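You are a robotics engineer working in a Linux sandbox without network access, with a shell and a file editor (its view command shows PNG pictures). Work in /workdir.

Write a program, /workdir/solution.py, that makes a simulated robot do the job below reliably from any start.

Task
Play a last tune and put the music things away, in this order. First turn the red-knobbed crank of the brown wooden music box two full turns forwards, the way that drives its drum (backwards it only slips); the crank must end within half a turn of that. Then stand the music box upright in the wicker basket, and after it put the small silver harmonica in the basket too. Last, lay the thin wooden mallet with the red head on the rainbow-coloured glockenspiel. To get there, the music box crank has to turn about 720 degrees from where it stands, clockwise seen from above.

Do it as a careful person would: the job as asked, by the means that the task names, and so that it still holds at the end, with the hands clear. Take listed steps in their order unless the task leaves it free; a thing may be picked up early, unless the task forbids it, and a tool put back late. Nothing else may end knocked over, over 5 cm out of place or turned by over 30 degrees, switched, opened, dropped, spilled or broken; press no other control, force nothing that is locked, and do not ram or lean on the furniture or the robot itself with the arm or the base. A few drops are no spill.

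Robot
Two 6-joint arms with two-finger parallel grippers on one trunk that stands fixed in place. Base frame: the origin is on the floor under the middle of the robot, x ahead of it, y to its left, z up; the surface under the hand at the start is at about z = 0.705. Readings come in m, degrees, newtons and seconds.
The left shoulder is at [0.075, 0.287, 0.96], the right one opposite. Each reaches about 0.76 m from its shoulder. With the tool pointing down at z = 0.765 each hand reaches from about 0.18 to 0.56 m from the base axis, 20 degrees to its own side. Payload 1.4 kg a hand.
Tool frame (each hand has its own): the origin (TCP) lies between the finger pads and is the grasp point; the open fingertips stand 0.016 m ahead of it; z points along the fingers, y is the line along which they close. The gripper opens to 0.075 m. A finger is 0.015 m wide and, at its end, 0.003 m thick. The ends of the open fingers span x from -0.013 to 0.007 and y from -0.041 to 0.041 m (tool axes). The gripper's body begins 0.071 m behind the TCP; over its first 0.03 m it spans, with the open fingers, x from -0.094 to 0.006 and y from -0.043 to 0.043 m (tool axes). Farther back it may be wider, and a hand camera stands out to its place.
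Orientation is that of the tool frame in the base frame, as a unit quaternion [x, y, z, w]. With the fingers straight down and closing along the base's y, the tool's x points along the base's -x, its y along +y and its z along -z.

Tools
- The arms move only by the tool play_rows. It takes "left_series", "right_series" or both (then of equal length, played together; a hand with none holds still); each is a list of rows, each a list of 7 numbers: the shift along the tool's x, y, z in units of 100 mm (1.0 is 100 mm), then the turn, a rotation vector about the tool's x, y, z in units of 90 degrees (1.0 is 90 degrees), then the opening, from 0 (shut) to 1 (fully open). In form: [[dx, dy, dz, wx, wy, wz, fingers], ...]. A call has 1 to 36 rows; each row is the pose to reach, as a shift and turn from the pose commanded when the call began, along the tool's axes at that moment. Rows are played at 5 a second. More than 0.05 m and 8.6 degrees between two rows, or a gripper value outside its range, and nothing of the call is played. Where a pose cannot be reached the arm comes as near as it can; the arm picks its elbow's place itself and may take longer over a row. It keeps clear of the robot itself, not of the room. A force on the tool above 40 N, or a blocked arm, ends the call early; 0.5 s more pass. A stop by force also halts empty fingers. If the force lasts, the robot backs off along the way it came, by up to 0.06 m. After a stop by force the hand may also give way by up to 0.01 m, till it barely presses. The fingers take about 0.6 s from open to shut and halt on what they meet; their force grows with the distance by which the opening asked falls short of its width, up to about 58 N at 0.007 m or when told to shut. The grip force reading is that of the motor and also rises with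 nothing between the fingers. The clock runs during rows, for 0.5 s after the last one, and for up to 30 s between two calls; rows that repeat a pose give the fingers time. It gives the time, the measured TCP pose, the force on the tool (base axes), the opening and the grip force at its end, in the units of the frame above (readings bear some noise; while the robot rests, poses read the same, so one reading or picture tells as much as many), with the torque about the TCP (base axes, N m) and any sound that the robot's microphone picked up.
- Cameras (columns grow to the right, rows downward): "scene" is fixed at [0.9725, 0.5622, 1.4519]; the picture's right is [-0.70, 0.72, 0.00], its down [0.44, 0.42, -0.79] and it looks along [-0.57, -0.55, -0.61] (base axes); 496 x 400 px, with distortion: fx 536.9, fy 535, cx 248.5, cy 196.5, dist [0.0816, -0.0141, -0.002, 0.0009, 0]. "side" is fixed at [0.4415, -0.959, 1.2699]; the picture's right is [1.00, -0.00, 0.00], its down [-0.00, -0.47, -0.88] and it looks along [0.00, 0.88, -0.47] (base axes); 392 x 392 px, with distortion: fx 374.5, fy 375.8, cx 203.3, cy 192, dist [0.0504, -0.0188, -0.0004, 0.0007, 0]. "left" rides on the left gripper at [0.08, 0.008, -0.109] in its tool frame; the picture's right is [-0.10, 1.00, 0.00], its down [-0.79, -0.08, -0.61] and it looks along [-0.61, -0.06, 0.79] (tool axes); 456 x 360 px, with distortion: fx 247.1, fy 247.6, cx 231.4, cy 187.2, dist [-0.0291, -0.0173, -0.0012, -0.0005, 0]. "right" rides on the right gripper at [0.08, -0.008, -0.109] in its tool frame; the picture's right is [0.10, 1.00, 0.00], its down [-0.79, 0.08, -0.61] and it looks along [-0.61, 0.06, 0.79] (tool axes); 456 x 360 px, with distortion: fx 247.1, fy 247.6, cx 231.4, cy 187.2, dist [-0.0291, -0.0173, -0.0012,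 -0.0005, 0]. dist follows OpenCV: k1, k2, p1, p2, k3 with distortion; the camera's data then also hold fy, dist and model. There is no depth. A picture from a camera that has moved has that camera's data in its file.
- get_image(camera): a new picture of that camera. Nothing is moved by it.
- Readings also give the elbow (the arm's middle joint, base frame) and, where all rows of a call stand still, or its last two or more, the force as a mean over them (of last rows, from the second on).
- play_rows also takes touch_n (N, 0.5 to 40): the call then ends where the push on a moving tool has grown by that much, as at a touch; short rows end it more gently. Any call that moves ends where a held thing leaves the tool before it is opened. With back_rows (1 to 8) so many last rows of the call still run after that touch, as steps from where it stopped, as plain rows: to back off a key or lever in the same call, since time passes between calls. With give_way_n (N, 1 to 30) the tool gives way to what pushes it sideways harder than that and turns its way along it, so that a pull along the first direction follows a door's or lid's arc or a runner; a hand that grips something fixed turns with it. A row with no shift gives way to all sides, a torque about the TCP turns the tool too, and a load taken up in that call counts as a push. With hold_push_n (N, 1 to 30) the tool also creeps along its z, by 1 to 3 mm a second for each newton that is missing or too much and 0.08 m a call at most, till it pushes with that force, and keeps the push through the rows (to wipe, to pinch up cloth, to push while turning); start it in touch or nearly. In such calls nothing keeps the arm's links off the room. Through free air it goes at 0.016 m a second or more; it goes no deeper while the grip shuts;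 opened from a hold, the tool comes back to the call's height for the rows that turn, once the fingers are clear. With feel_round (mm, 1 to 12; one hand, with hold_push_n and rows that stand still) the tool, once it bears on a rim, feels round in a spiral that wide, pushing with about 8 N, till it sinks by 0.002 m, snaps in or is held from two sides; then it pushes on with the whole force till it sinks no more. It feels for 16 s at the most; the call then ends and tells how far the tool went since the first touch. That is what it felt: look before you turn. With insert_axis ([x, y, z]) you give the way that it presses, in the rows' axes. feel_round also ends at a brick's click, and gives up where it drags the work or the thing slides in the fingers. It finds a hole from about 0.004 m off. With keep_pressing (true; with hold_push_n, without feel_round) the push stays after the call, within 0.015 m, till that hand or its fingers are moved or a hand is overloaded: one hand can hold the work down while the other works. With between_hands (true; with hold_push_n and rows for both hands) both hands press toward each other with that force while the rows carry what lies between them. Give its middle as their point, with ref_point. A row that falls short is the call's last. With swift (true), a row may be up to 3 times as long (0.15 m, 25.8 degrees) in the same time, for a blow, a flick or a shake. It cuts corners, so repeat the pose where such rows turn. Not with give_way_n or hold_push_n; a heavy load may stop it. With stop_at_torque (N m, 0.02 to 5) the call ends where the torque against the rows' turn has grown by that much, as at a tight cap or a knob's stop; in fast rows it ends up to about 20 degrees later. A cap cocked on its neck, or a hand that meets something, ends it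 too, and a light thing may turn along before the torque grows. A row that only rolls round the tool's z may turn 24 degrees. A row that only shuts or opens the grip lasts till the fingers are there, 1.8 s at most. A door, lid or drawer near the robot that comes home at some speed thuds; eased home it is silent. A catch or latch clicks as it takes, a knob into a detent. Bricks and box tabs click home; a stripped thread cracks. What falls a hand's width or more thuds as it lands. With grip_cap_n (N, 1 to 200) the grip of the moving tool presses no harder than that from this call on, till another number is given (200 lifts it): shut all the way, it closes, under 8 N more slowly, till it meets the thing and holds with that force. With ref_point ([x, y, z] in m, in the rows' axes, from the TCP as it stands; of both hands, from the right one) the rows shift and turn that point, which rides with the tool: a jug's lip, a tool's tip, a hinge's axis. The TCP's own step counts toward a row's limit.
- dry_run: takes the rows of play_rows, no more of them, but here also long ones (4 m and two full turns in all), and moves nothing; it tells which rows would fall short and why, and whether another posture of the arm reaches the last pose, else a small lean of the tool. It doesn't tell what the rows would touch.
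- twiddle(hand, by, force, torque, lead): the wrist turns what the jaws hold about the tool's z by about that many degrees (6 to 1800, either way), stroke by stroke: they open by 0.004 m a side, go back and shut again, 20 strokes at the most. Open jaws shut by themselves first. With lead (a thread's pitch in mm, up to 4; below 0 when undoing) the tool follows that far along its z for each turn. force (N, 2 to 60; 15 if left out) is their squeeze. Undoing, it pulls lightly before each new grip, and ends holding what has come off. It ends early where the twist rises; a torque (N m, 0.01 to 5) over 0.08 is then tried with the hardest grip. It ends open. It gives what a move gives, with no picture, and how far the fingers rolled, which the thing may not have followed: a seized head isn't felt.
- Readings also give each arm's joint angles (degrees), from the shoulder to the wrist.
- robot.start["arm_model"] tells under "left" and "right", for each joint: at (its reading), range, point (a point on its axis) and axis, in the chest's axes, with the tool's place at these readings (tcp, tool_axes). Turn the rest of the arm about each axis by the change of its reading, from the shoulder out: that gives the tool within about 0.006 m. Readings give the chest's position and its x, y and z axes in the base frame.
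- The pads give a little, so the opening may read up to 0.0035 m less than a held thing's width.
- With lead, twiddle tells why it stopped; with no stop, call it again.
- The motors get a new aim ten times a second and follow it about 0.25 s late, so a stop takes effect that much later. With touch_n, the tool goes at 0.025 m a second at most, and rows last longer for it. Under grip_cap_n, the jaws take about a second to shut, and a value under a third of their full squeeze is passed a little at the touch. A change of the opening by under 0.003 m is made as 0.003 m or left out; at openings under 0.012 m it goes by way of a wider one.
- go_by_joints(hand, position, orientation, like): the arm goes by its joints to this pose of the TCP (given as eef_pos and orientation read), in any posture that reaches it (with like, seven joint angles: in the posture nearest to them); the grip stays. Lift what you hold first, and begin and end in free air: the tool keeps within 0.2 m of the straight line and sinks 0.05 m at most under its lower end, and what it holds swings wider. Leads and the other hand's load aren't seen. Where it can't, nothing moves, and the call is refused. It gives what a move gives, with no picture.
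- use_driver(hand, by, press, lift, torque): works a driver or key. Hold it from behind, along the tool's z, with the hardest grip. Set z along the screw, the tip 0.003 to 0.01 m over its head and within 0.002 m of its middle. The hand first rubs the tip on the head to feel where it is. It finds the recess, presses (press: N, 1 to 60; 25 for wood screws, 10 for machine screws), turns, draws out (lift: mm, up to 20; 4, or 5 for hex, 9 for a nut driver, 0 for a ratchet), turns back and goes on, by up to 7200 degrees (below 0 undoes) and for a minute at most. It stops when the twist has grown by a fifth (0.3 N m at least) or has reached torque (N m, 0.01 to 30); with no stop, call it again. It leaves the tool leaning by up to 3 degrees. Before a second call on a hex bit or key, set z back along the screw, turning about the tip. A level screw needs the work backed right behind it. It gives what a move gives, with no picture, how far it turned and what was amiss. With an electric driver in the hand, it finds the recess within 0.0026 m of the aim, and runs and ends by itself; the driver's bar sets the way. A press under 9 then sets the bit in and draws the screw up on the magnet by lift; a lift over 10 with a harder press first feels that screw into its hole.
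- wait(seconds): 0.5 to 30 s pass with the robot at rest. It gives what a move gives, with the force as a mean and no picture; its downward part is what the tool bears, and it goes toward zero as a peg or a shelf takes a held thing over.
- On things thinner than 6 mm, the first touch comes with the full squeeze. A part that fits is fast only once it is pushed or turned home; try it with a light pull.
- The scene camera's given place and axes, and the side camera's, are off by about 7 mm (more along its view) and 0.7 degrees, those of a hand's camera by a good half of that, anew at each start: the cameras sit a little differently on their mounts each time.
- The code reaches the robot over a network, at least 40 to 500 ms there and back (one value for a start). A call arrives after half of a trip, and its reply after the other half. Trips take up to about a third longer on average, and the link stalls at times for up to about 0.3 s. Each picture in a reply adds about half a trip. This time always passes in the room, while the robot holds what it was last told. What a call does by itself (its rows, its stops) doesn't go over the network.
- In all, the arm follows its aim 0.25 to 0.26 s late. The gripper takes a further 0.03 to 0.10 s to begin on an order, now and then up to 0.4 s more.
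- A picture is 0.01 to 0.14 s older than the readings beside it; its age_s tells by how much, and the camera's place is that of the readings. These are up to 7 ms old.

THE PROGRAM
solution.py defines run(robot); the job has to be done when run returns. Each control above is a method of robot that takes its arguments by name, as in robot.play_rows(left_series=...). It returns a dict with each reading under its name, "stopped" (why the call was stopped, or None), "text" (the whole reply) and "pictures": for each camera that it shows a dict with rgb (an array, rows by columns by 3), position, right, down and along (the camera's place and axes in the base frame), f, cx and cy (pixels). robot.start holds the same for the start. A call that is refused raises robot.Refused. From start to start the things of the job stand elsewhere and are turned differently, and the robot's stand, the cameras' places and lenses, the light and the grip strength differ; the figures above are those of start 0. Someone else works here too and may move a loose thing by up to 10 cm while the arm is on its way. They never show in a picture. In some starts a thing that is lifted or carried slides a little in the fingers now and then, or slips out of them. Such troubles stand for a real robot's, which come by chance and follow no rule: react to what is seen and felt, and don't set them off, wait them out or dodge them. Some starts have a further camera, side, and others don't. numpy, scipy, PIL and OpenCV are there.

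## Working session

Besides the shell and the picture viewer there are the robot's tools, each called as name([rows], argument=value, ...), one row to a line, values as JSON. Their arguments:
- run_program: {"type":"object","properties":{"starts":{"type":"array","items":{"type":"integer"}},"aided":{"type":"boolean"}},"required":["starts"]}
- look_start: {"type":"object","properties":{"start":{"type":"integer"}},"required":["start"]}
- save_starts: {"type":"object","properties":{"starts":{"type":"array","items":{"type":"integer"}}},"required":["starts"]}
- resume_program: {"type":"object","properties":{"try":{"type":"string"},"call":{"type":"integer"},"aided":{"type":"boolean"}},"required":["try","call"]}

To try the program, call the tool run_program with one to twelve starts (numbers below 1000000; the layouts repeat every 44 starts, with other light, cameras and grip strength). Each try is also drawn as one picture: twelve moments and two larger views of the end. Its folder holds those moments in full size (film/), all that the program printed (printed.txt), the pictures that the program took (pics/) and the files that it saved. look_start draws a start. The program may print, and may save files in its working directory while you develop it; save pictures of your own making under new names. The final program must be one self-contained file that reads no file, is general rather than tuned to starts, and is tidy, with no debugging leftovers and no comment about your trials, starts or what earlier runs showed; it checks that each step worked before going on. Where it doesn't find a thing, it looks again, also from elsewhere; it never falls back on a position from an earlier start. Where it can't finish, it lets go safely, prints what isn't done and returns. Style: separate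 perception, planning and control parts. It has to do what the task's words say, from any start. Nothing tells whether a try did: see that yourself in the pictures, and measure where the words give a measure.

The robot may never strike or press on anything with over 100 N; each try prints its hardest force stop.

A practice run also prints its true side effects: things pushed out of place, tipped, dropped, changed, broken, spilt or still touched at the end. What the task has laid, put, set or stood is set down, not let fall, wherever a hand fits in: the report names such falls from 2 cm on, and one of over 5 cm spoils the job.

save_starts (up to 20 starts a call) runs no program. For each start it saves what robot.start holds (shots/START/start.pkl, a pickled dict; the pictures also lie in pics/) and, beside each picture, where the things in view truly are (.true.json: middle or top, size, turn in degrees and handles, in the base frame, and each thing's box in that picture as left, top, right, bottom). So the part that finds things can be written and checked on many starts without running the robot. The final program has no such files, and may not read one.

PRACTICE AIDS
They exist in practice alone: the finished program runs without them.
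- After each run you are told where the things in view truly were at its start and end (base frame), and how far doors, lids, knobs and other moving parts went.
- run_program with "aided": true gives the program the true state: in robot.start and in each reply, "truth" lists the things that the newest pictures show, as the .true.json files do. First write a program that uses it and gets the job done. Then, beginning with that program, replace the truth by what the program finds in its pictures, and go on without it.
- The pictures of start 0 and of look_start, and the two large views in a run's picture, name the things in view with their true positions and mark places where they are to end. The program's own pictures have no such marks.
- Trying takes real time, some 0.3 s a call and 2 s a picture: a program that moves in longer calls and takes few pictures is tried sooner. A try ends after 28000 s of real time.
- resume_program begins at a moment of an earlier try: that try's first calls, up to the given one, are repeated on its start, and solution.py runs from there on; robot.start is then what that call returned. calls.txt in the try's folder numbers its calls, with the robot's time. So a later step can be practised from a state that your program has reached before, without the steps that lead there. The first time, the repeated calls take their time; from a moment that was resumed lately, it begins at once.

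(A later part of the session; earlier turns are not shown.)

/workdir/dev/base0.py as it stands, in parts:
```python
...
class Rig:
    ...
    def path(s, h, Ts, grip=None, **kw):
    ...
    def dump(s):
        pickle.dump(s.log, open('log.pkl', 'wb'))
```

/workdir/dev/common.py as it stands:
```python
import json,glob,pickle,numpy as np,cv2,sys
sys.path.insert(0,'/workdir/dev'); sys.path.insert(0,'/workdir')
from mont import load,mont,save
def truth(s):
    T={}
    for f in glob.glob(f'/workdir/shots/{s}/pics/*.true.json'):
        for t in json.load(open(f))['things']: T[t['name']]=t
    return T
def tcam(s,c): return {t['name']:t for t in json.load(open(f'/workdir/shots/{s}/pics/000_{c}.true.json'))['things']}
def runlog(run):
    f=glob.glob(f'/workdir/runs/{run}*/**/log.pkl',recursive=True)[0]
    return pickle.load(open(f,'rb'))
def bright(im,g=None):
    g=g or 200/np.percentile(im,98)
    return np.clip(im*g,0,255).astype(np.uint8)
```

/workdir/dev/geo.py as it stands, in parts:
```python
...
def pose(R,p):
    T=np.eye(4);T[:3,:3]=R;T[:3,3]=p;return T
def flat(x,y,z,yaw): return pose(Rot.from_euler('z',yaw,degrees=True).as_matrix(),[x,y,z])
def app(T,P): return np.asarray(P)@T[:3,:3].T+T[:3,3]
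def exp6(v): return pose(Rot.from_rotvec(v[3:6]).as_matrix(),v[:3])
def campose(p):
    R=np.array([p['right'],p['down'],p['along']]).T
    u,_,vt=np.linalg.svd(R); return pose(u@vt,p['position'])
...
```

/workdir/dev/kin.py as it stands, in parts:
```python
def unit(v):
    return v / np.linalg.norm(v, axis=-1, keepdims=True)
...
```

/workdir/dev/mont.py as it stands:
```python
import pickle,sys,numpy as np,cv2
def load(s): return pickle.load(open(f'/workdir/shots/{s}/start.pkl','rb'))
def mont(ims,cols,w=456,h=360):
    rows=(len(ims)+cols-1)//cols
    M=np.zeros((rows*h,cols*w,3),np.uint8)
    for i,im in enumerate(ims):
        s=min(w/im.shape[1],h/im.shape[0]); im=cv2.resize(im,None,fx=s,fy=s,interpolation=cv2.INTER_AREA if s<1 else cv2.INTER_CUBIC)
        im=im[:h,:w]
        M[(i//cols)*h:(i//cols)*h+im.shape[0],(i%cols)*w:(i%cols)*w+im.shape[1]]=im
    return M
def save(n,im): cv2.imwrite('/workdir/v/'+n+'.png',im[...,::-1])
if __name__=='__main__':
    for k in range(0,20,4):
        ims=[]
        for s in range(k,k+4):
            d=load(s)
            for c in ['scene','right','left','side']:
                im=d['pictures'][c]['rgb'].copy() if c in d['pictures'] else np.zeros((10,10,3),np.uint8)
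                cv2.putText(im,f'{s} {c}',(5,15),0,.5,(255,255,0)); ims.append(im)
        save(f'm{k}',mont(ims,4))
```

run_program(starts=[5,13,1], aided=true)

```text
start 5: the program ran to its end; ended at 426 s after 121 calls; force stops 0; side effects: none; picture: runs/005_start5/film.png
truly, at the start (base frame, m): music box crank middle [0.512, -0.033, 0.812], turned to -0.0 degrees (shut 0.0, open 360.0); music box middle [0.453, -0.033, 0.744], turned -11.0 degrees; basket top [0.652, 0.269, 0.713], turned -93.0 degrees; harmonica middle [0.324, 0.242, 0.715], turned -96.0 degrees; wicker basket middle [0.652, 0.269, 0.77], turned -93.0 degrees; glockenspiel mallet middle [0.336, -0.296, 0.713], turned 52.0 degrees; toy glockenspiel middle [0.51, -0.287, 0.718], turned -90.0 degrees; music box drum middle [0.448, -0.021, 0.769], turned to 0.0 degrees (shut 0.0, open 360.0)
truly, at the end (base frame, m): music box crank middle [0.512, -0.033, 0.812], turned to -0.0 degrees (shut 0.0, open 360.0); music box middle [0.453, -0.033, 0.744], turned -11.0 degrees; basket top [0.652, 0.269, 0.713], turned -93.0 degrees; harmonica middle [0.324, 0.242, 0.715], turned -96.0 degrees; wicker basket middle [0.652, 0.269, 0.77], turned -93.0 degrees; glockenspiel mallet middle [0.336, -0.296, 0.713], turned 52.0 degrees; toy glockenspiel middle [0.51, -0.287, 0.718], turned -90.0 degrees
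truly, parts that move: music box crank turns from 0 (shut) to 360 (open) degrees: -0 at the start, -0 to -0 on the way, -0 at the end; music box drum turns from 0 (shut) to 360 (open) degrees: 0 at the start, 0 to 0 on the way, 0 at the end; middle birch drawer slides from 0 (shut) to 304 (open) mm: 0 at the start, 0 to 0 on the way, 0 at the end; shape sorter lid turns from 0 (shut) to 115 (open) degrees: -0 at the start, -0 to -0 on the way, -0 at the end; left birch drawer slides from 0 (shut) to 304 (open) mm: 0 at the start, 0 to 0 on the way, 0 at the end; right birch drawer slides from 0 (shut) to 304 (open) mm: 0 at the start, 0 to 0 on the way, 0 at the end; top grey drawer slides from 0 (shut) to 296 (open) mm: 0 at the start, 0 to 0 on the way, 0 at the end
-0.8 -4.6] deg [0.7 0.5 0. ] q [16.1, 40.7, 0.0, 86.7, 39.9, 59.6, 72.4] F [-1.0, -0.5, -1.0] w 0.0749 0.0
 t 283.9 meas [0.4545 0.0451 0.8916] err mm [0.4 1.1 3.7] deg [-0.4 -0.1  0.6] q [19.3, 44.3, 0.0, 71.5, 55.1, 61.4, 51.8] F [-5.0, 1.3, -0.7] w 0.0749 0.1
 t 289.8 meas [0.4684 0.0047 0.8853] err mm [-0.5  1.3  3. ] deg [-0.1  0.2  0.7] q [28.4, 47.6, 0.0, 61.5, 52.9, 73.9, 28.1] F [-6.2, 2.9, -1.2] w 0.0749 0.1
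 t 300.1 meas [0.4494 0.0544 0.8722] err mm [ 0.4  2.1 -4.8] deg [0.6 0.8 0.8] q [29.8, 36.9, 0.0, 80.0, 48.1, 71.6, -50.9] F [5.0, -1.8, -0.1] w 0.0749 0.1
 t 305.1 meas [0.4428 0.0697 0.8743] err mm [-1.1 -0.2 -4.8] deg [ 1.   0.3 -0.4] q [26.1, 31.8, 0.0, 88.9, 40.5, 67.3, -39.1] F [2.7, -1.7, -0.9] w 0.0749 0.0
 t 310.2 meas [0.4328 0.0032 0.8827] err mm [-0.7  1.7  2.9] deg [-0.3  0.  -0.1] q [39.1, 34.9, 0.0, 81.8, 40.9, 82.5, -36.9] F [-1.8, 2.4, -0.1] w 0.0749 0.1
 t 315.3 meas [ 0.4022 -0.0466  0.8745] err mm [-0.2  1.4  2.9] deg [-0.7  0.   0.5] q [51.1, 40.7, 0.0, 75.0, 44.9, 97.4, -38.6] F [-2.8, 3.7, -1.2] w 0.0749 0.0
 t 325.5 meas [0.4179 0.0014 0.8948] err mm [-1.5 -1.8 -4.2] deg [0.4 0.7 0.3] q [49.3, 25.4, 0.0, 100.6, 29.4, 101.7, -87.6] F [2.6, -3.9, -0.3] w 0.0749 0.0
 t 333.4 meas [0.3966 0.0257 0.876 ] err mm [-0.6 -0.4 -3.4] deg [0.8 0.5 0.3] q [44.9, 13.1, 0.0, 129.3, -2.2, 89.7, -91.6] F [2.7, -2.6, -0.8] w 0.0749 0.0
 t 346.1 meas [0.4431 0.0288 0.8983] err mm [-2.  -0.5  2.5] deg [ 0.2 -0.7 -0.5] q [33.4, 32.4, 0.0, 81.9, 51.6, 70.0, -90.1] F [-3.9, 1.6, -1.5] w 0.0749 0.0
 t 362.8 meas [ 0.395  -0.0687  0.8973] err mm [1.  0.8 3.2] deg [-0.5  0.5 -0.1] q [60.1, 62.2, 0.0, 36.7, 76.8, 119.5, -39.8] F [-2.7, 7.5, -0.7] w 0.0749 0.0
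 t 384.7 meas [ 0.3513 -0.0225  0.8725] err mm [-2.2 -1.4 -3.9] deg [ 0.4  0.5 -0.5] q [54.6, 24.7, 0.0, 102.3, 39.6, 121.1, 109.7] F [2.8, -4.0, 0.8] w 0.0749 0.0
 t 413.2 meas [0.3281 0.5203 0.8622] err mm [-1.9  0.3  2.2] deg [ 0.1 -0.2  0.4] q [-38.4, 30.2, 0.0, 93.5, 56.2, 90.0, -8.0] F [-3.4, -1.8, 0.9] w 0.053 0.0
 t 416.1 meas [0.3282 0.5206 0.8622] err mm [-1.8  0.6  2.2] deg [ 0.1 -0.2  0.3] q [-38.4, 30.2, 0.0, 93.4, 56.2, 90.0, -8.1] F [-2.1, -1.0, 0.1] w 0.0261 0.1
 t 419.1 meas [0.3287 0.5206 0.862 ] err mm [-1.3  0.6  2. ] deg [ 0.2 -0.3  0.3] q [-38.4, 30.2, 0.0, 93.4, 56.1, 90.0, -8.1] F [-0.6, -0.2, 0.3] w 0.0 38.6
 t 422.2 meas [0.3294 0.5214 0.8615] err mm [-0.6  1.4  1.5] deg [ 0.2 -0.3  0.3] q [-38.4, 30.4, 0.0, 93.2, 56.1, 90.0, -8.1] F [-0.7, 1.1, 0.3] w 0.0749 0.0

start 13: the program ran to its end; ended at 386 s after 120 calls; force stops 0; side effects: none; picture: runs/005_start13/film.png
truly, at the start (base frame, m): music box crank middle [0.291, 0.055, 0.812], turned to -0.0 degrees (shut 0.0, open 360.0); music box middle [0.304, -0.003, 0.744], turned 92.0 degrees; basket top [0.513, 0.235, 0.713], turned 89.0 degrees; harmonica middle [0.282, 0.133, 0.715], turned -159.0 degrees; wicker basket middle [0.513, 0.235, 0.77], turned 89.0 degrees; glockenspiel mallet middle [0.241, -0.244, 0.713], turned 95.0 degrees; toy glockenspiel middle [0.472, -0.211, 0.718], turned 95.0 degrees; music box drum middle [0.293, -0.01, 0.769], turned to 0.0 degrees (shut 0.0, open 360.0); blue stacking ring middle [0.585, -0.053, 0.714], turned -90.0 degrees
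truly, at the end (base frame, m): music box crank middle [0.291, 0.055, 0.812], turned to -0.0 degrees (shut 0.0, open 360.0); music box middle [0.304, -0.003, 0.744], turned 92.0 degrees; basket top [0.513, 0.235, 0.713], turned 89.0 degrees; harmonica middle [0.282, 0.133, 0.715], turned -159.0 degrees; wicker basket middle [0.513, 0.235, 0.77], turned 89.0 degrees; glockenspiel mallet middle [0.241, -0.244, 0.713], turned 95.0 degrees; toy glockenspiel middle [0.472, -0.211, 0.718], turned 95.0 degrees
truly, parts that move: music box crank turns from 0 (shut) to 360 (open) degrees: -0 at the start, -0 to -0 on the way, -0 at the end; music box drum turns from 0 (shut) to 360 (open) degrees: 0 at the start, 0 to 0 on the way, 0 at the end; middle birch drawer slides from 0 (shut) to 304 (open) mm: 0 at the start, 0 to 0 on the way, 0 at the end; shape sorter lid turns from 0 (shut) to 115 (open) degrees: -0 at the start, -0 to -0 on the way, -0 at the end; left birch drawer slides from 0 (shut) to 304 (open) mm: 0 at the start, 0 to 0 on the way, 0 at the end; top grey drawer slides from 0 (shut) to 296 (open) mm: 0 at the start, 0 to 0 on the way, 0 at the end
1] err mm [-0.   0.4  1.9] deg [-0.5  0.2 -0.2] q [70.4, 28.4, 0.0, 96.3, 47.3, 114.0, -20.5] F [-1.0, 4.0, -0.5] w 0.075 0.0
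 t 259.3 meas [ 0.246  -0.039   0.8955] err mm [1.  0.5 1.4] deg [-0.7  0.2  0.4] q [75.6, 39.4, 0.0, 78.6, 66.6, 119.6, -21.3] F [0.3, 4.7, 0.4] w 0.075 0.1
 t 267.5 meas [0.2991 0.0097 0.8934] err mm [-1.2  0.2 -5.9] deg [ 0.9  0.4 -0.4] q [47.4, 31.7, 0.0, 83.5, 61.6, 84.4, 5.2] F [0.8, -2.7, -1.1] w 0.075 0.1
 t 273.1 meas [0.3416 0.0035 0.907 ] err mm [-0.2  1.1  0.4] deg [ 0.2 -0.2  0.1] q [45.6, 31.4, 0.0, 79.9, 61.6, 76.7, -49.0] F [-2.6, 1.6, -0.4] w 0.075 0.1
 t 284.2 meas [0.2944 0.0989 0.8775] err mm [-0.5 -1.  -1.6] deg [ 0.6  0.4 -0.3] q [33.8, 1.4, 0.0, 128.6, 28.1, 69.7, -31.0] F [2.6, -1.8, -0.2] w 0.075 0.1
 t 295.2 meas [0.2676 0.044  0.8828] err mm [-0.4 -0.1 -1.4] deg [ 0.4 -0.1 -0.3] q [31.9, 0.1, 0.0, 141.3, 10.2, 65.8, 78.3] F [2.4, -1.9, -0.9] w 0.075 0.0
 t 303.2 meas [0.2439 0.026  0.8716] err mm [ 0.7  0.2 -1.5] deg [0.3 0.2 0. ] q [58.8, -7.8, 0.0, 148.3, 4.5, 110.0, 93.9] F [2.4, -1.8, 0.4] w 0.075 0.0
 t 313.7 meas [0.2271 0.0823 0.8655] err mm [-0.4 -0.1 -1.6] deg [0.6 0.2 0.3] q [41.2, -23.0, 0.0, 167.2, -13.4, 83.4, 52.6] F [1.3, -1.9, -0.3] w 0.075 0.0
 t 328.1 meas [0.2777 0.0226 0.8831] err mm [0.1 0.8 1.1] deg [-0.4 -0.2  0.1] q [46.4, 21.8, 0.0, 100.4, 54.3, 91.8, 61.9] F [-1.9, 3.3, -0.9] w 0.075 0.1
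 t 335.0 meas [0.2832 0.0212 0.8972] err mm [ 0.   0.2 -3.3] deg [ 0.5 -0.1 -0.5] q [41.7, 13.1, 0.0, 111.0, 50.7, 83.5, 109.4] F [1.9, -2.6, 0.2] w 0.075 0.0
 t 344.1 meas [ 0.3067 -0.004   0.8802] err mm [0.2 0.2 2.3] deg [-0.7 -0.3  0.5] q [49.8, 37.3, 0.0, 77.1, 77.7, 101.2, 110.9] F [-2.5, 4.9, -0.1] w 0.075 0.0
 t 350.1 meas [ 0.2697 -0.0456  0.8948] err mm [-0.1  0.9 -4.7] deg [0.5 0.8 0.3] q [65.2, 32.1, 0.0, 82.8, 67.5, 120.0, 95.6] F [1.0, -3.4, 0.3] w 0.075 0.0
 t 376.0 meas [0.3279 0.5187 0.8644] err mm [-2.1 -1.3  4.4] deg [ 0.1 -0.1  0.5] q [-38.2, 29.7, 0.0, 93.7, 56.4, 90.1, -7.7] F [-3.9, -1.9, -0.7] w 0.053 0.1
 t 378.2 meas [0.328  0.5186 0.8644] err mm [-2.  -1.4  4.4] deg [ 0.1 -0.1  0.5] q [-38.2, 29.7, 0.0, 93.7, 56.4, 90.1, -7.7] F [-2.9, -1.9, 0.2] w 0.026 0.0
 t 380.4 meas [0.3282 0.5186 0.8644] err mm [-1.8 -1.4  4.4] deg [ 0.1 -0.1  0.5] q [-38.2, 29.7, 0.0, 93.7, 56.4, 90.1, -7.7] F [-3.3, -1.8, 0.1] w 0.0 38.5
 t 382.8 meas [0.3282 0.5188 0.8644] err mm [-1.8 -1.2  4.4] deg [ 0.3 -0.2  0.3] q [-38.2, 29.7, 0.0, 93.6, 56.4, 90.1, -7.8] F [-2.6, -1.4, -0.6] w 0.075 0.1

start 1: the program ran to its end; ended at 332 s after 116 calls; force stops 0; side effects: none; picture: runs/005_start1/film.png
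truly, at the start (base frame, m): music box crank middle [0.624, 0.038, 0.812], turned to -0.0 degrees (shut 0.0, open 360.0); music box middle [0.635, -0.02, 0.744], turned 90.0 degrees; basket top [0.82, 0.282, 0.713], turned -26.0 degrees; harmonica middle [0.374, 0.313, 0.715], turned 146.0 degrees; wicker basket middle [0.82, 0.282, 0.77], turned -26.0 degrees; glockenspiel mallet middle [0.511, -0.15, 0.713], turned 70.0 degrees; toy glockenspiel middle [0.655, -0.24, 0.718], turned -90.0 degrees; middle birch drawer middle [0.481, -0.278, 0.591], slid to 0.0 (shut 0.0, open 0.304); music box drum middle [0.624, -0.027, 0.769], turned to 0.0 degrees (shut 0.0, open 360.0); green hexagon block middle [0.803, -0.299, 0.724], turned -39.0 degrees; blue cylinder block middle [0.803, -0.193, 0.724], turned -73.0 degrees
truly, at the end (base frame, m): music box crank middle [0.624, 0.038, 0.812], turned to -0.0 degrees (shut 0.0, open 360.0); music box middle [0.635, -0.02, 0.744], turned 90.0 degrees; basket top [0.82, 0.282, 0.713], turned -26.0 degrees; harmonica middle [0.374, 0.313, 0.715], turned 146.0 degrees; wicker basket middle [0.82, 0.282, 0.77], turned -26.0 degrees; glockenspiel mallet middle [0.511, -0.15, 0.713], turned 70.0 degrees; toy glockenspiel middle [0.655, -0.24, 0.718], turned -90.0 degrees
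truly, parts that move: music box crank turns from 0 (shut) to 360 (open) degrees: -0 at the start, -0 to -0 on the way, -0 at the end; middle birch drawer slides from 0 (shut) to 304 (open) mm: 0 at the start, 0 to 0 on the way, 0 at the end; music box drum turns from 0 (shut) to 360 (open) degrees: 0 at the start, 0 to 0 on the way, 0 at the end; left birch drawer slides from 0 (shut) to 304 (open) mm: 0 at the start, 0 to 0 on the way, 0 at the end; right birch drawer slides from 0 (shut) to 304 (open) mm: 0 at the start, 0 to 0 on the way, 0 at the end; top grey drawer slides from 0 (shut) to 296 (open) mm: 0 at the start, 0 to 0 on the way, 0 at the end
rr mm [ 0.9  3.1 -7. ] deg [0.1 0.9 0.6] q [25.6, 43.9, 0.0, 74.7, 26.4, 92.4, 42.7] F [4.6, -2.0, -0.2] w 0.075 0.1
 t 232.2 meas [0.5725 0.0484 0.8756] err mm [-1.8  0.6  2.8] deg [ 0.8 -0.2 -0.2] q [20.2, 45.8, 0.0, 72.6, 24.8, 80.2, 44.7] F [-5.4, 1.8, -0.6] w 0.075 0.1
 t 237.3 meas [ 0.5408 -0.0041  0.8776] err mm [-0.5  2.  -9.8] deg [0.1 1.  0.3] q [32.4, 43.8, 0.0, 73.9, 22.9, 96.1, 22.3] F [3.7, -1.5, -1.1] w 0.075 0.1
 t 244.8 meas [ 0.5595 -0.0209  0.8942] err mm [ 0.4 -0.9  5.2] deg [ 0.1 -0.7 -0.2] q [29.1, 44.6, 0.0, 72.4, 29.9, 91.8, 105.6] F [-3.7, 1.6, 0.7] w 0.075 0.1
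 t 248.8 meas [0.5701 0.028  0.8843] err mm [-1.5 -0.2 -8.6] deg [ 1.   0.6 -0.2] q [23.2, 40.1, 0.0, 85.3, 18.5, 87.5, 108.4] F [4.2, -2.4, -1.0] w 0.075 0.0
 t 254.6 meas [0.5976 0.0103 0.8774] err mm [ 0.  -0.7  4.4] deg [ 0.1 -0.6  0.1] q [22.7, 52.9, 0.0, 61.2, 33.9, 84.5, 96.3] F [-4.4, 0.7, -0.4] w 0.075 0.0
 t 257.4 meas [0.5848 0.0122 0.8788] err mm [ 0.8 -0.   4.1] deg [ 0.3 -0.9  0.3] q [22.1, 54.5, 0.0, 56.2, 41.8, 80.9, 93.9] F [-3.8, 0.5, -0.3] w 0.075 0.0
 t 261.3 meas [0.5797 0.015  0.8776] err mm [-1.2 -0.7 -7.9] deg [0.6 0.8 0.2] q [19.7, 51.6, 0.0, 65.7, 31.8, 72.1, 91.5] F [5.2, -2.2, -1.0] w 0.075 0.0
 t 266.8 meas [0.5923 0.0499 0.8824] err mm [ 0.1 -0.5  4.3] deg [ 0.2 -0.6  0.2] q [13.8, 58.9, 0.0, 51.5, 43.1, 62.2, 75.9] F [-7.6, 0.4, 0.3] w 0.075 0.0
 t 275.9 meas [ 0.5215 -0.0396  0.8641] err mm [ 0.1  1.6 -7.4] deg [ 0.2  0.9 -0.1] q [37.4, 48.1, 0.0, 67.7, 36.9, 108.2, 85.7] F [4.1, -3.2, -1.4] w 0.075 0.0
 t 291.8 meas [ 0.5286 -0.0072  0.8668] err mm [ 1.   3.1 -7. ] deg [0.5 0.7 0.7] q [42.6, 42.2, 0.0, 87.5, 14.7, 107.2, -91.7] F [3.2, -1.2, -0.8] w 0.075 0.0
 t 297.3 meas [0.587  0.0596 0.8598] err mm [ -2.5   1.7 -10.4] deg [1.  1.  0.4] q [22.9, 41.9, 0.0, 86.7, 14.5, 69.9, -100.9] F [1.7, -2.1, -1.8] w 0.075 0.0
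 t 322.8 meas [0.3259 0.5208 0.8615] err mm [-4.1  0.8  1.5] deg [-0.1 -0.1  0.3] q [-38.7, 30.0, 0.0, 93.8, 56.1, 89.9, -8.4] F [-3.0, -2.2, -0.6] w 0.053 0.1
 t 324.9 meas [0.326  0.5208 0.8615] err mm [-4.   0.8  1.5] deg [-0.1 -0.1  0.4] q [-38.7, 30.0, 0.0, 93.8, 56.0, 89.9, -8.3] F [-2.3, -1.4, 0.7] w 0.0259 0.1
 t 327.0 meas [0.3265 0.5207 0.8615] err mm [-3.5  0.7  1.5] deg [-0.1 -0.1  0.3] q [-38.6, 30.0, 0.0, 93.8, 56.0, 89.9, -8.3] F [-2.3, -1.6, 1.2] w 0.0 43.1
 t 329.5 meas [0.3262 0.521  0.8615] err mm [-3.8  1.   1.5] deg [-0.1 -0.1  0.4] q [-38.7, 30.0, 0.0, 93.8, 56.0, 89.9, -8.3] F [-2.3, -1.5, 0.0] w 0.075 0.1
```

```bash
cd /workdir; python3 - <<'E'
import sys; sys.path.insert(0,'dev')
from common import *
L=runlog('005_start13')
ims=[bright(d['pic']['rgb'])[130:] for d in L if d['tag']=='pic fingers' and d['cam']=='right']
ims=[np.clip(255*(i/255.)**.6,0,255).astype(np.uint8) for i in ims]
save('a',mont(ims,2,912,460))
E
```

```text
(no output)
```

View /workdir/v/a.png

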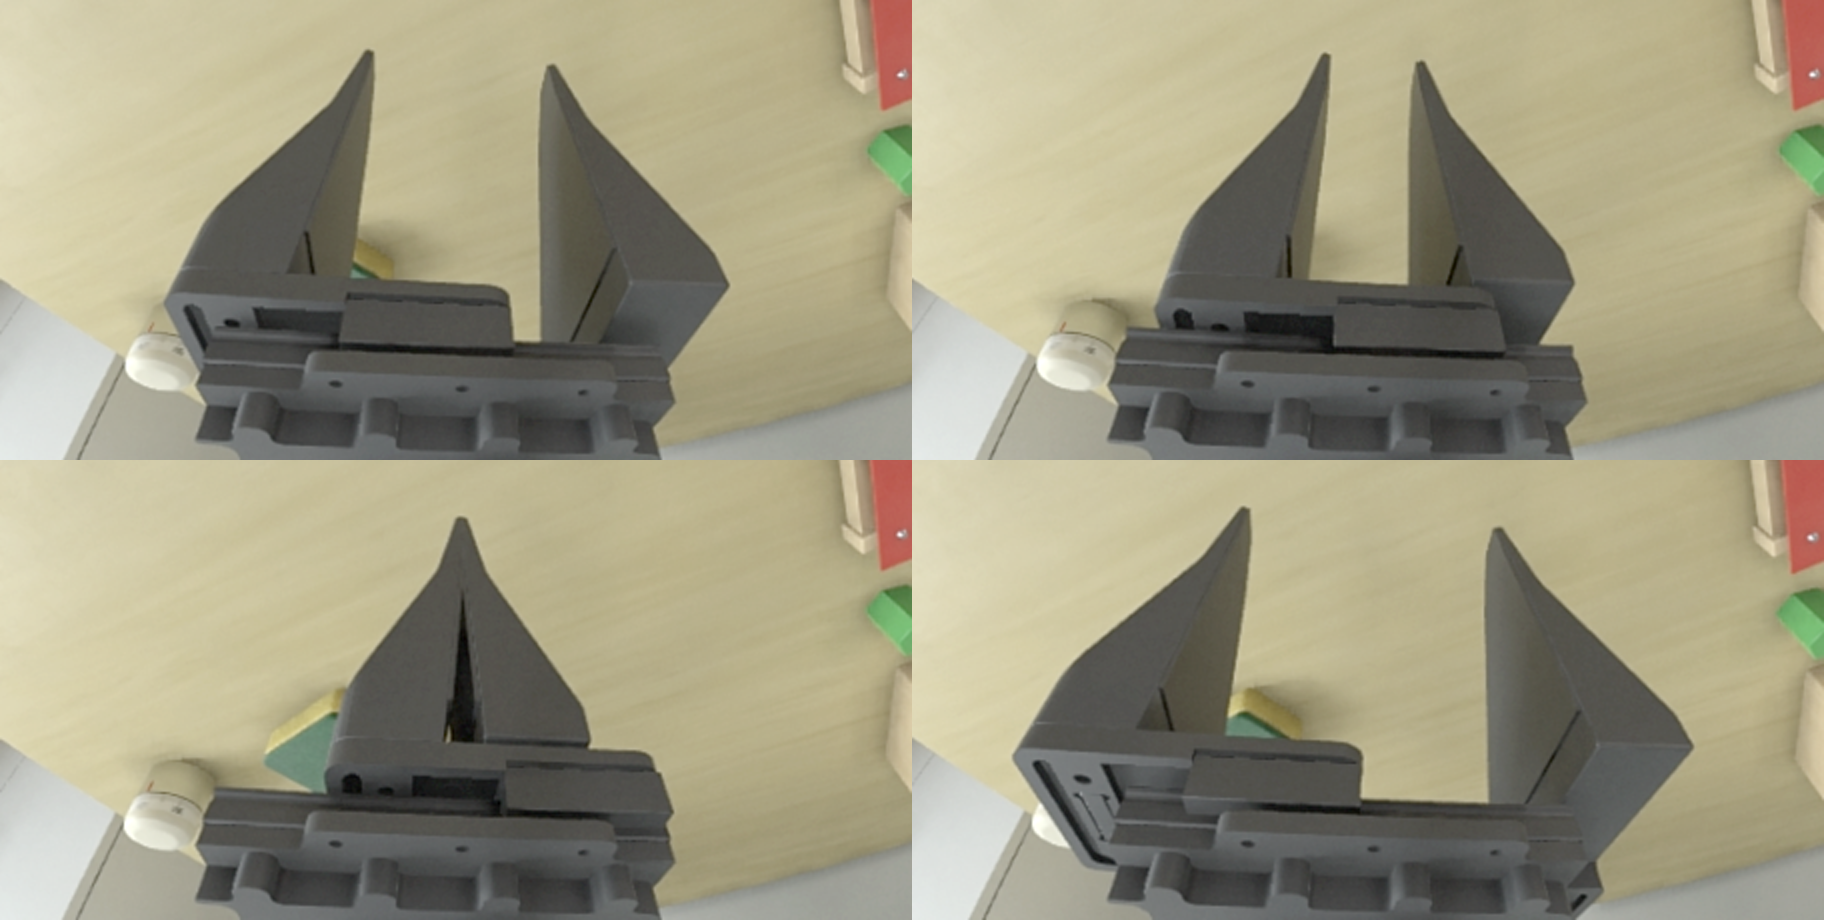

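```bash
cd /workdir; cat > dev/fit0.py <<'E'
from common import *
from geo import *
exec(open('/workdir/dev/kin.py').read())
np.set_printoptions(precision=1,suppress=True,linewidth=200)
def block(x0,x1,y0,y1,z0,z1): return np.array([(x,y,z) for x in(x0,x1) for y in(y0,y1) for z in(z0,z1)])
ang=np.linspace(0,2*np.pi,20,endpoint=False)
def lathe(cx,cy,prof): return np.array([(cx+r*np.cos(a),cy+r*np.sin(a),z) for z,r in prof for a in ang])
def boxmodel(crank=0.,P=None):
    P=P or {}
    g=lambda k,v:v+P.get(k,0)
    kx,ky=.029+g('kr',.032)*np.cos(crank),.011+g('kr',.032)*np.sin(crank)
    return [('wood',block(-g('wx',.07),g('wx',.07),-g('wy',.045),g('wy',.045),0,g('wz',.05))),
    ('steel',block(g('px0',-.038),g('px1',.040),-g('py',.028),g('py',.028),.05,g('pz',.054))),
    ('brass',np.array([(x,.011+g('dr',.009)*np.cos(a),.064+g('dr',.009)*np.sin(a)) for x in(g('dx0',-.036),.02) for a in ang])),
    ('brass',block(g('gx0',.02),g('gx1',.038),g('gy0',-.003),g('gy1',.025),.054,.078)),
    ('red',lathe(kx,ky,[(g('k0',.098),g('r0',.004)),(g('k1',.104),g('r1',.007)),(g('k2',.113),g('r2',.008)),(g('k3',.121),g('r3',.007)),(g('k4',.126),g('r4',.004))]))]
MU=dict(table=(0,0,0),wood=(.35,.2,-.25),steel=(-.13,.45,0),brass=(.15,-.6,0),red=(1.2,.4,-.2),hand=(-.13,.5,-.35))
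class View:
    def __init__(s,p):
        s.K=np.array([[p['f'],0,p['cx']],[0,p['fy'],p['cy']],[0,0,1.]]);s.pose=campose(p)
        im=p['rgb'].astype(np.float32);h,w=im.shape[:2]
        mx,my=cv2.initUndistortRectifyMap(s.K,np.array(p['dist']),None,s.K,(w,h),cv2.CV_32FC1)
        s.rgb=cv2.remap(im,mx,my,cv2.INTER_CUBIC,borderMode=cv2.BORDER_REPLICATE).clip(0,255)
        s.valid=(mx>1)&(my>1)&(mx<w-2)&(my<h-2)
        l=np.log(cv2.GaussianBlur(s.rgb,(0,0),.7)+5)
        s.feat=np.dstack([l[...,0]-l[...,1],l[...,2]-l[...,1],.3*l[...,1]])
    def project(s,T,P):
        Q=app(T,P);return Q[...,:2]/Q[...,2:]*s.K[[0,1],[0,1]]+s.K[:2,2]
def sample(im,u):
    u=u.astype(np.float32);return cv2.remap(im,u[...,0],u[...,1],cv2.INTER_LINEAR,borderMode=cv2.BORDER_REPLICATE)
def outline(v,model,T,step=3):
    lab=np.zeros(v.valid.shape,np.uint8);S=[]
    for i,(c,V) in enumerate(model):
        u=v.project(T,V);k=cv2.convexHull(u.astype(np.float32),returnPoints=False)[:,0]
        cv2.fillConvexPoly(lab,np.round(u[k]*16).astype(np.int32),i+1,cv2.LINE_8,4)
        ring=np.r_[k,k[0]];d=np.diff(u[ring],axis=0);l=np.linalg.norm(d,axis=1);cum=np.r_[0,np.cumsum(l)]
        t=np.arange(step/2,cum[-1],step);e=np.searchsorted(cum,t)-1;f=(t-cum[e])/l[e]
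        P=V[ring[e]]+(V[ring[e+1]]-V[ring[e]])*f[:,None];n=unit(d[e][:,::-1]*[1,-1])
        S.append(np.c_[P,n,np.full(len(t),i+1),ring[e],ring[e+1],f])
    S=np.vstack(S);u=v.project(T,S[:,:3]);lab[~v.valid]=255
    look=lambda w:cv2.remap(lab,w[None,:,0].astype(np.float32),w[None,:,1].astype(np.float32),cv2.INTER_NEAREST,borderMode=cv2.BORDER_CONSTANT,borderValue=255)[0]
    a,b=look(u-2*S[:,3:5]),look(u+2.5*S[:,3:5])
    mu=np.array([MU['table']]+[MU[c] for c,_ in model]);keep=(a==S[:,5])&(b<a)
    S,u,a,b=S[keep],u[keep],a[keep],b[keep];dm=mu[b]-mu[a];keep=np.linalg.norm(dm,axis=1)>0
    return S[keep],u[keep],unit(dm[keep])
def edges(v,u,n,dm,R):
    t=np.arange(-R-3,R+3.1,.5);w=u[:,None]+t[None,:,None]*n[:,None];tn=n[:,None,::-1]*[1,-1]
    F=sum(sample(v.feat,w+k*tn) for k in(-1,0,1))/3;C=sum(sample(v.rgb,w+k*tn) for k in(-1,0,1))/3
    g=ndi.gaussian_filter1d((F*dm[:,None]).sum(-1),2,axis=1,order=1)*2
    k=(g*np.exp(-.5*(t/(R+1))**2))[:,6:-6].argmax(1)+6;i=np.arange(len(u))
    d=C[i,k+5]-C[i,k-5];gc=ndi.gaussian_filter1d((C*d[:,None]).sum(-1),1.5,axis=1,order=1)
    j=k[:,None]+np.arange(-4,5);wt=gc[i[:,None],j];wt=np.clip(wt-.5*wt.max(1,keepdims=True),1e-9,None)
    return (wt*t[j]).sum(1)/wt.sum(1),g[i,k]
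def fit(v,model,T,prior=(.03,.03,.03,.15,.15,.15),ranges=(16,12,8,5,3,2,2)):
    x=np.zeros(6);W=np.diag(1/np.array(prior)**2)
    for R in ranges:
        S,u,dm=outline(v,model,T@exp6(x));n=S[:,3:5];off,st=edges(v,u,n,dm,R);tgt=(u*n).sum(1)+off
        f=lambda x:(v.project(T@exp6(x),S[:,:3])*n).sum(1)-tgt
        for it in range(5):
            r=f(x);J=np.array([(f(x+e*1e-5)-r)/1e-5 for e in np.eye(6)]).T
            w=np.clip(st/.05,0,1)**2/(1+(r/(R/4))**2)**2/(1+R/4)**2
            H=J.T@(J*w[:,None])+W;x=x-np.linalg.solve(H,J.T@(w*r)+W@x)
    r=f(x);return T@exp6(x),np.mean((np.abs(r)<1)&(st>.03)),H,(S,u,tgt,st,r)
def overlay(v,u,k=2,col=(0,255,255)):
    im=cv2.resize(bright(v.rgb),None,fx=k,fy=k,interpolation=cv2.INTER_CUBIC)
    for a in u: cv2.circle(im,tuple(np.round(((a+.5)*k-.5)*16).astype(int)),12,col,-1,cv2.LINE_AA,4)
    return im
def fingermask(v):
    m=np.zeros(v.valid.shape,np.uint8)
    for P in([(168,138),(182,160),(170,280),(300,280),(280,160),(295,140),(420,280),(420,360),(20,360),(20,270)],):
        cv2.fillPoly(m,[np.array(P)],1)
    v.valid&=m==0
E
cat > dev/err0.py <<'E'
from fit0 import *
out=[];ims=[]
for s in (5,13,1):
    t=truth(s)['music box'];B=flat(*t['centre'][:2],.705,t['yaw']);st0=load(s)
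    for d in runlog(f'005_start{s}'+'/'):
        if d['tag']!='pic box':continue
        v=View(d['pic']);fingermask(v);T0=np.linalg.inv(v.pose)@B;best=None
        for dx in(0,-.015,.015):
          for dy in(0,-.015,.015):
            r=fit(v,boxmodel(),pose(np.eye(3),[dx,dy,0])@T0)
            if best is None or r[1]>best[1]:best=r
          if best[1]>.8:break
        T,q,H,D=best
        out.append(dict(s=s,d=d,T=T,q=q,H=H,B=B));print(round(q,2),end=' ')
        if len(out)%10==3: ims.append(overlay(v,outline(v,boxmodel(),T)[1])[:520,150:800])
pickle.dump(out,open('/workdir/dev/err0.pkl','wb'))
save('a',mont(ims[:9],3,585,468))
E
cd dev; time python3 err0.py
```

```text
Traceback (most recent call last):
  File "/workdir/dev/err0.py", line 5, in <module>
    for d in runlog(f'005_start{s}'+'/'):
             ~~~~~~^^^^^^^^^^^^^^^^^^^^^
  File "/workdir/dev/common.py", line 11, in runlog
    f=glob.glob(f'/workdir/runs/{run}*/**/log.pkl',recursive=True)[0]
      ~~~~~~~~~~~~~~~~~~~~~~~~~~~~~~~~~~~~~~~~~~~~~~~~~~~~~~~~~~~~^^^
IndexError: list index out of range

real	0m2.762s
user	0m0.953s
sys	0m0.207s
```

View /workdir/v/a.png

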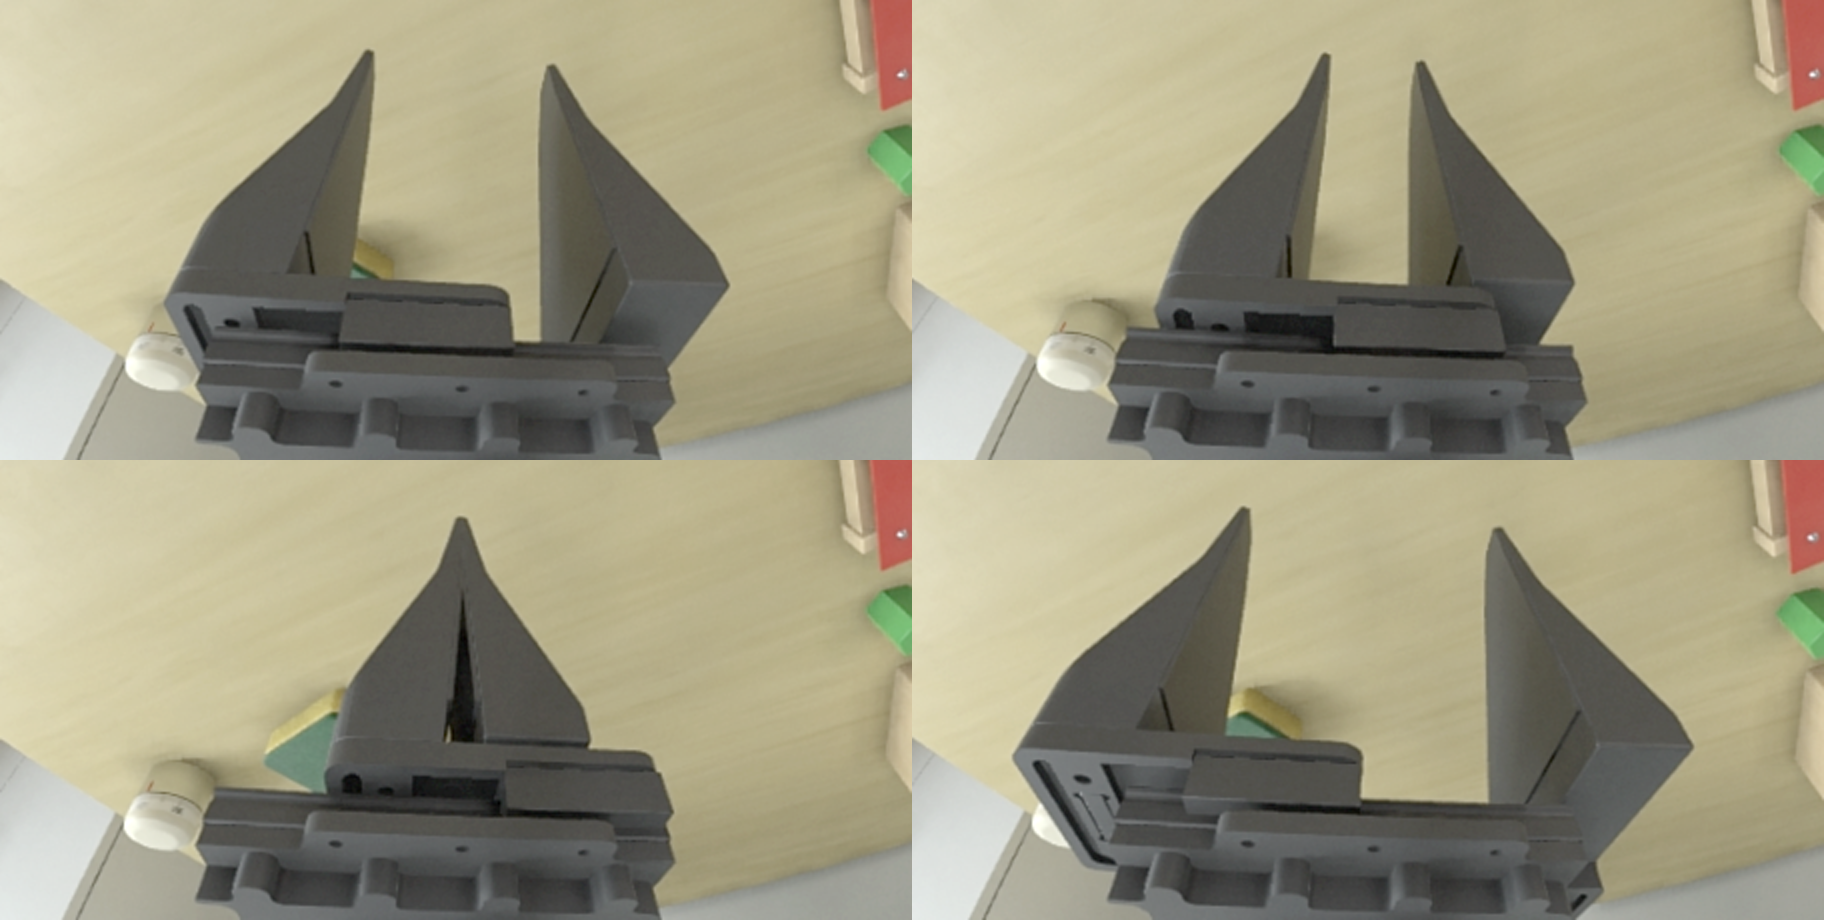

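```bash
cd /workdir/dev; sed -i "s#f=glob.glob(f'/workdir/runs/{run}\*/\*\*/log.pkl',recursive=True)\[0\]#f=sorted(glob.glob(f'/workdir/runs/{run}*/log.pkl'),key=len)[0]#" common.py; sed -i "s#+'/')#)#" err0.py; time python3 err0.py
```

```text
0.71 0.66 0.82 0.71 0.7 0.79 0.63 0.65 0.66 0.6 0.66 0.65 0.75 0.75 0.77 0.74 0.7 0.73 0.72 0.72 0.72 0.79 0.68 0.72 0.67 0.69 0.72 0.66 0.55 0.61 0.68 0.54 0.5 0.59 0.63 0.61 0.49 0.44 0.76 0.79 0.84 0.84 0.89 0.78 0.74 0.96 0.69 0.76 0.84 0.84 0.91 0.84 0.78 0.66 0.6 0.9 0.83 0.83 0.81 0.76 0.73 0.8 0.78 0.72 0.8 0.88 0.88 0.8 0.84 0.91 0.82 0.62 0.71 0.86 0.63 0.16 0.85 0.96 0.81 0.75 0.8 0.8 0.71 0.73 0.73 0.73 0.7 0.82 0.7 0.72 0.85 0.81 0.73 0.85 0.77 0.79 0.86 0.78 0.79 0.8 0.68 0.64 0.71 0.71 0.54 0.61 0.67 0.61 0.61 0.64 0.71 0.85 0.82 0.84 0.83 0.83 0.73 0.76 0.81 0.69 
real	1m3.043s
user	1m2.123s
sys	0m0.647s
```

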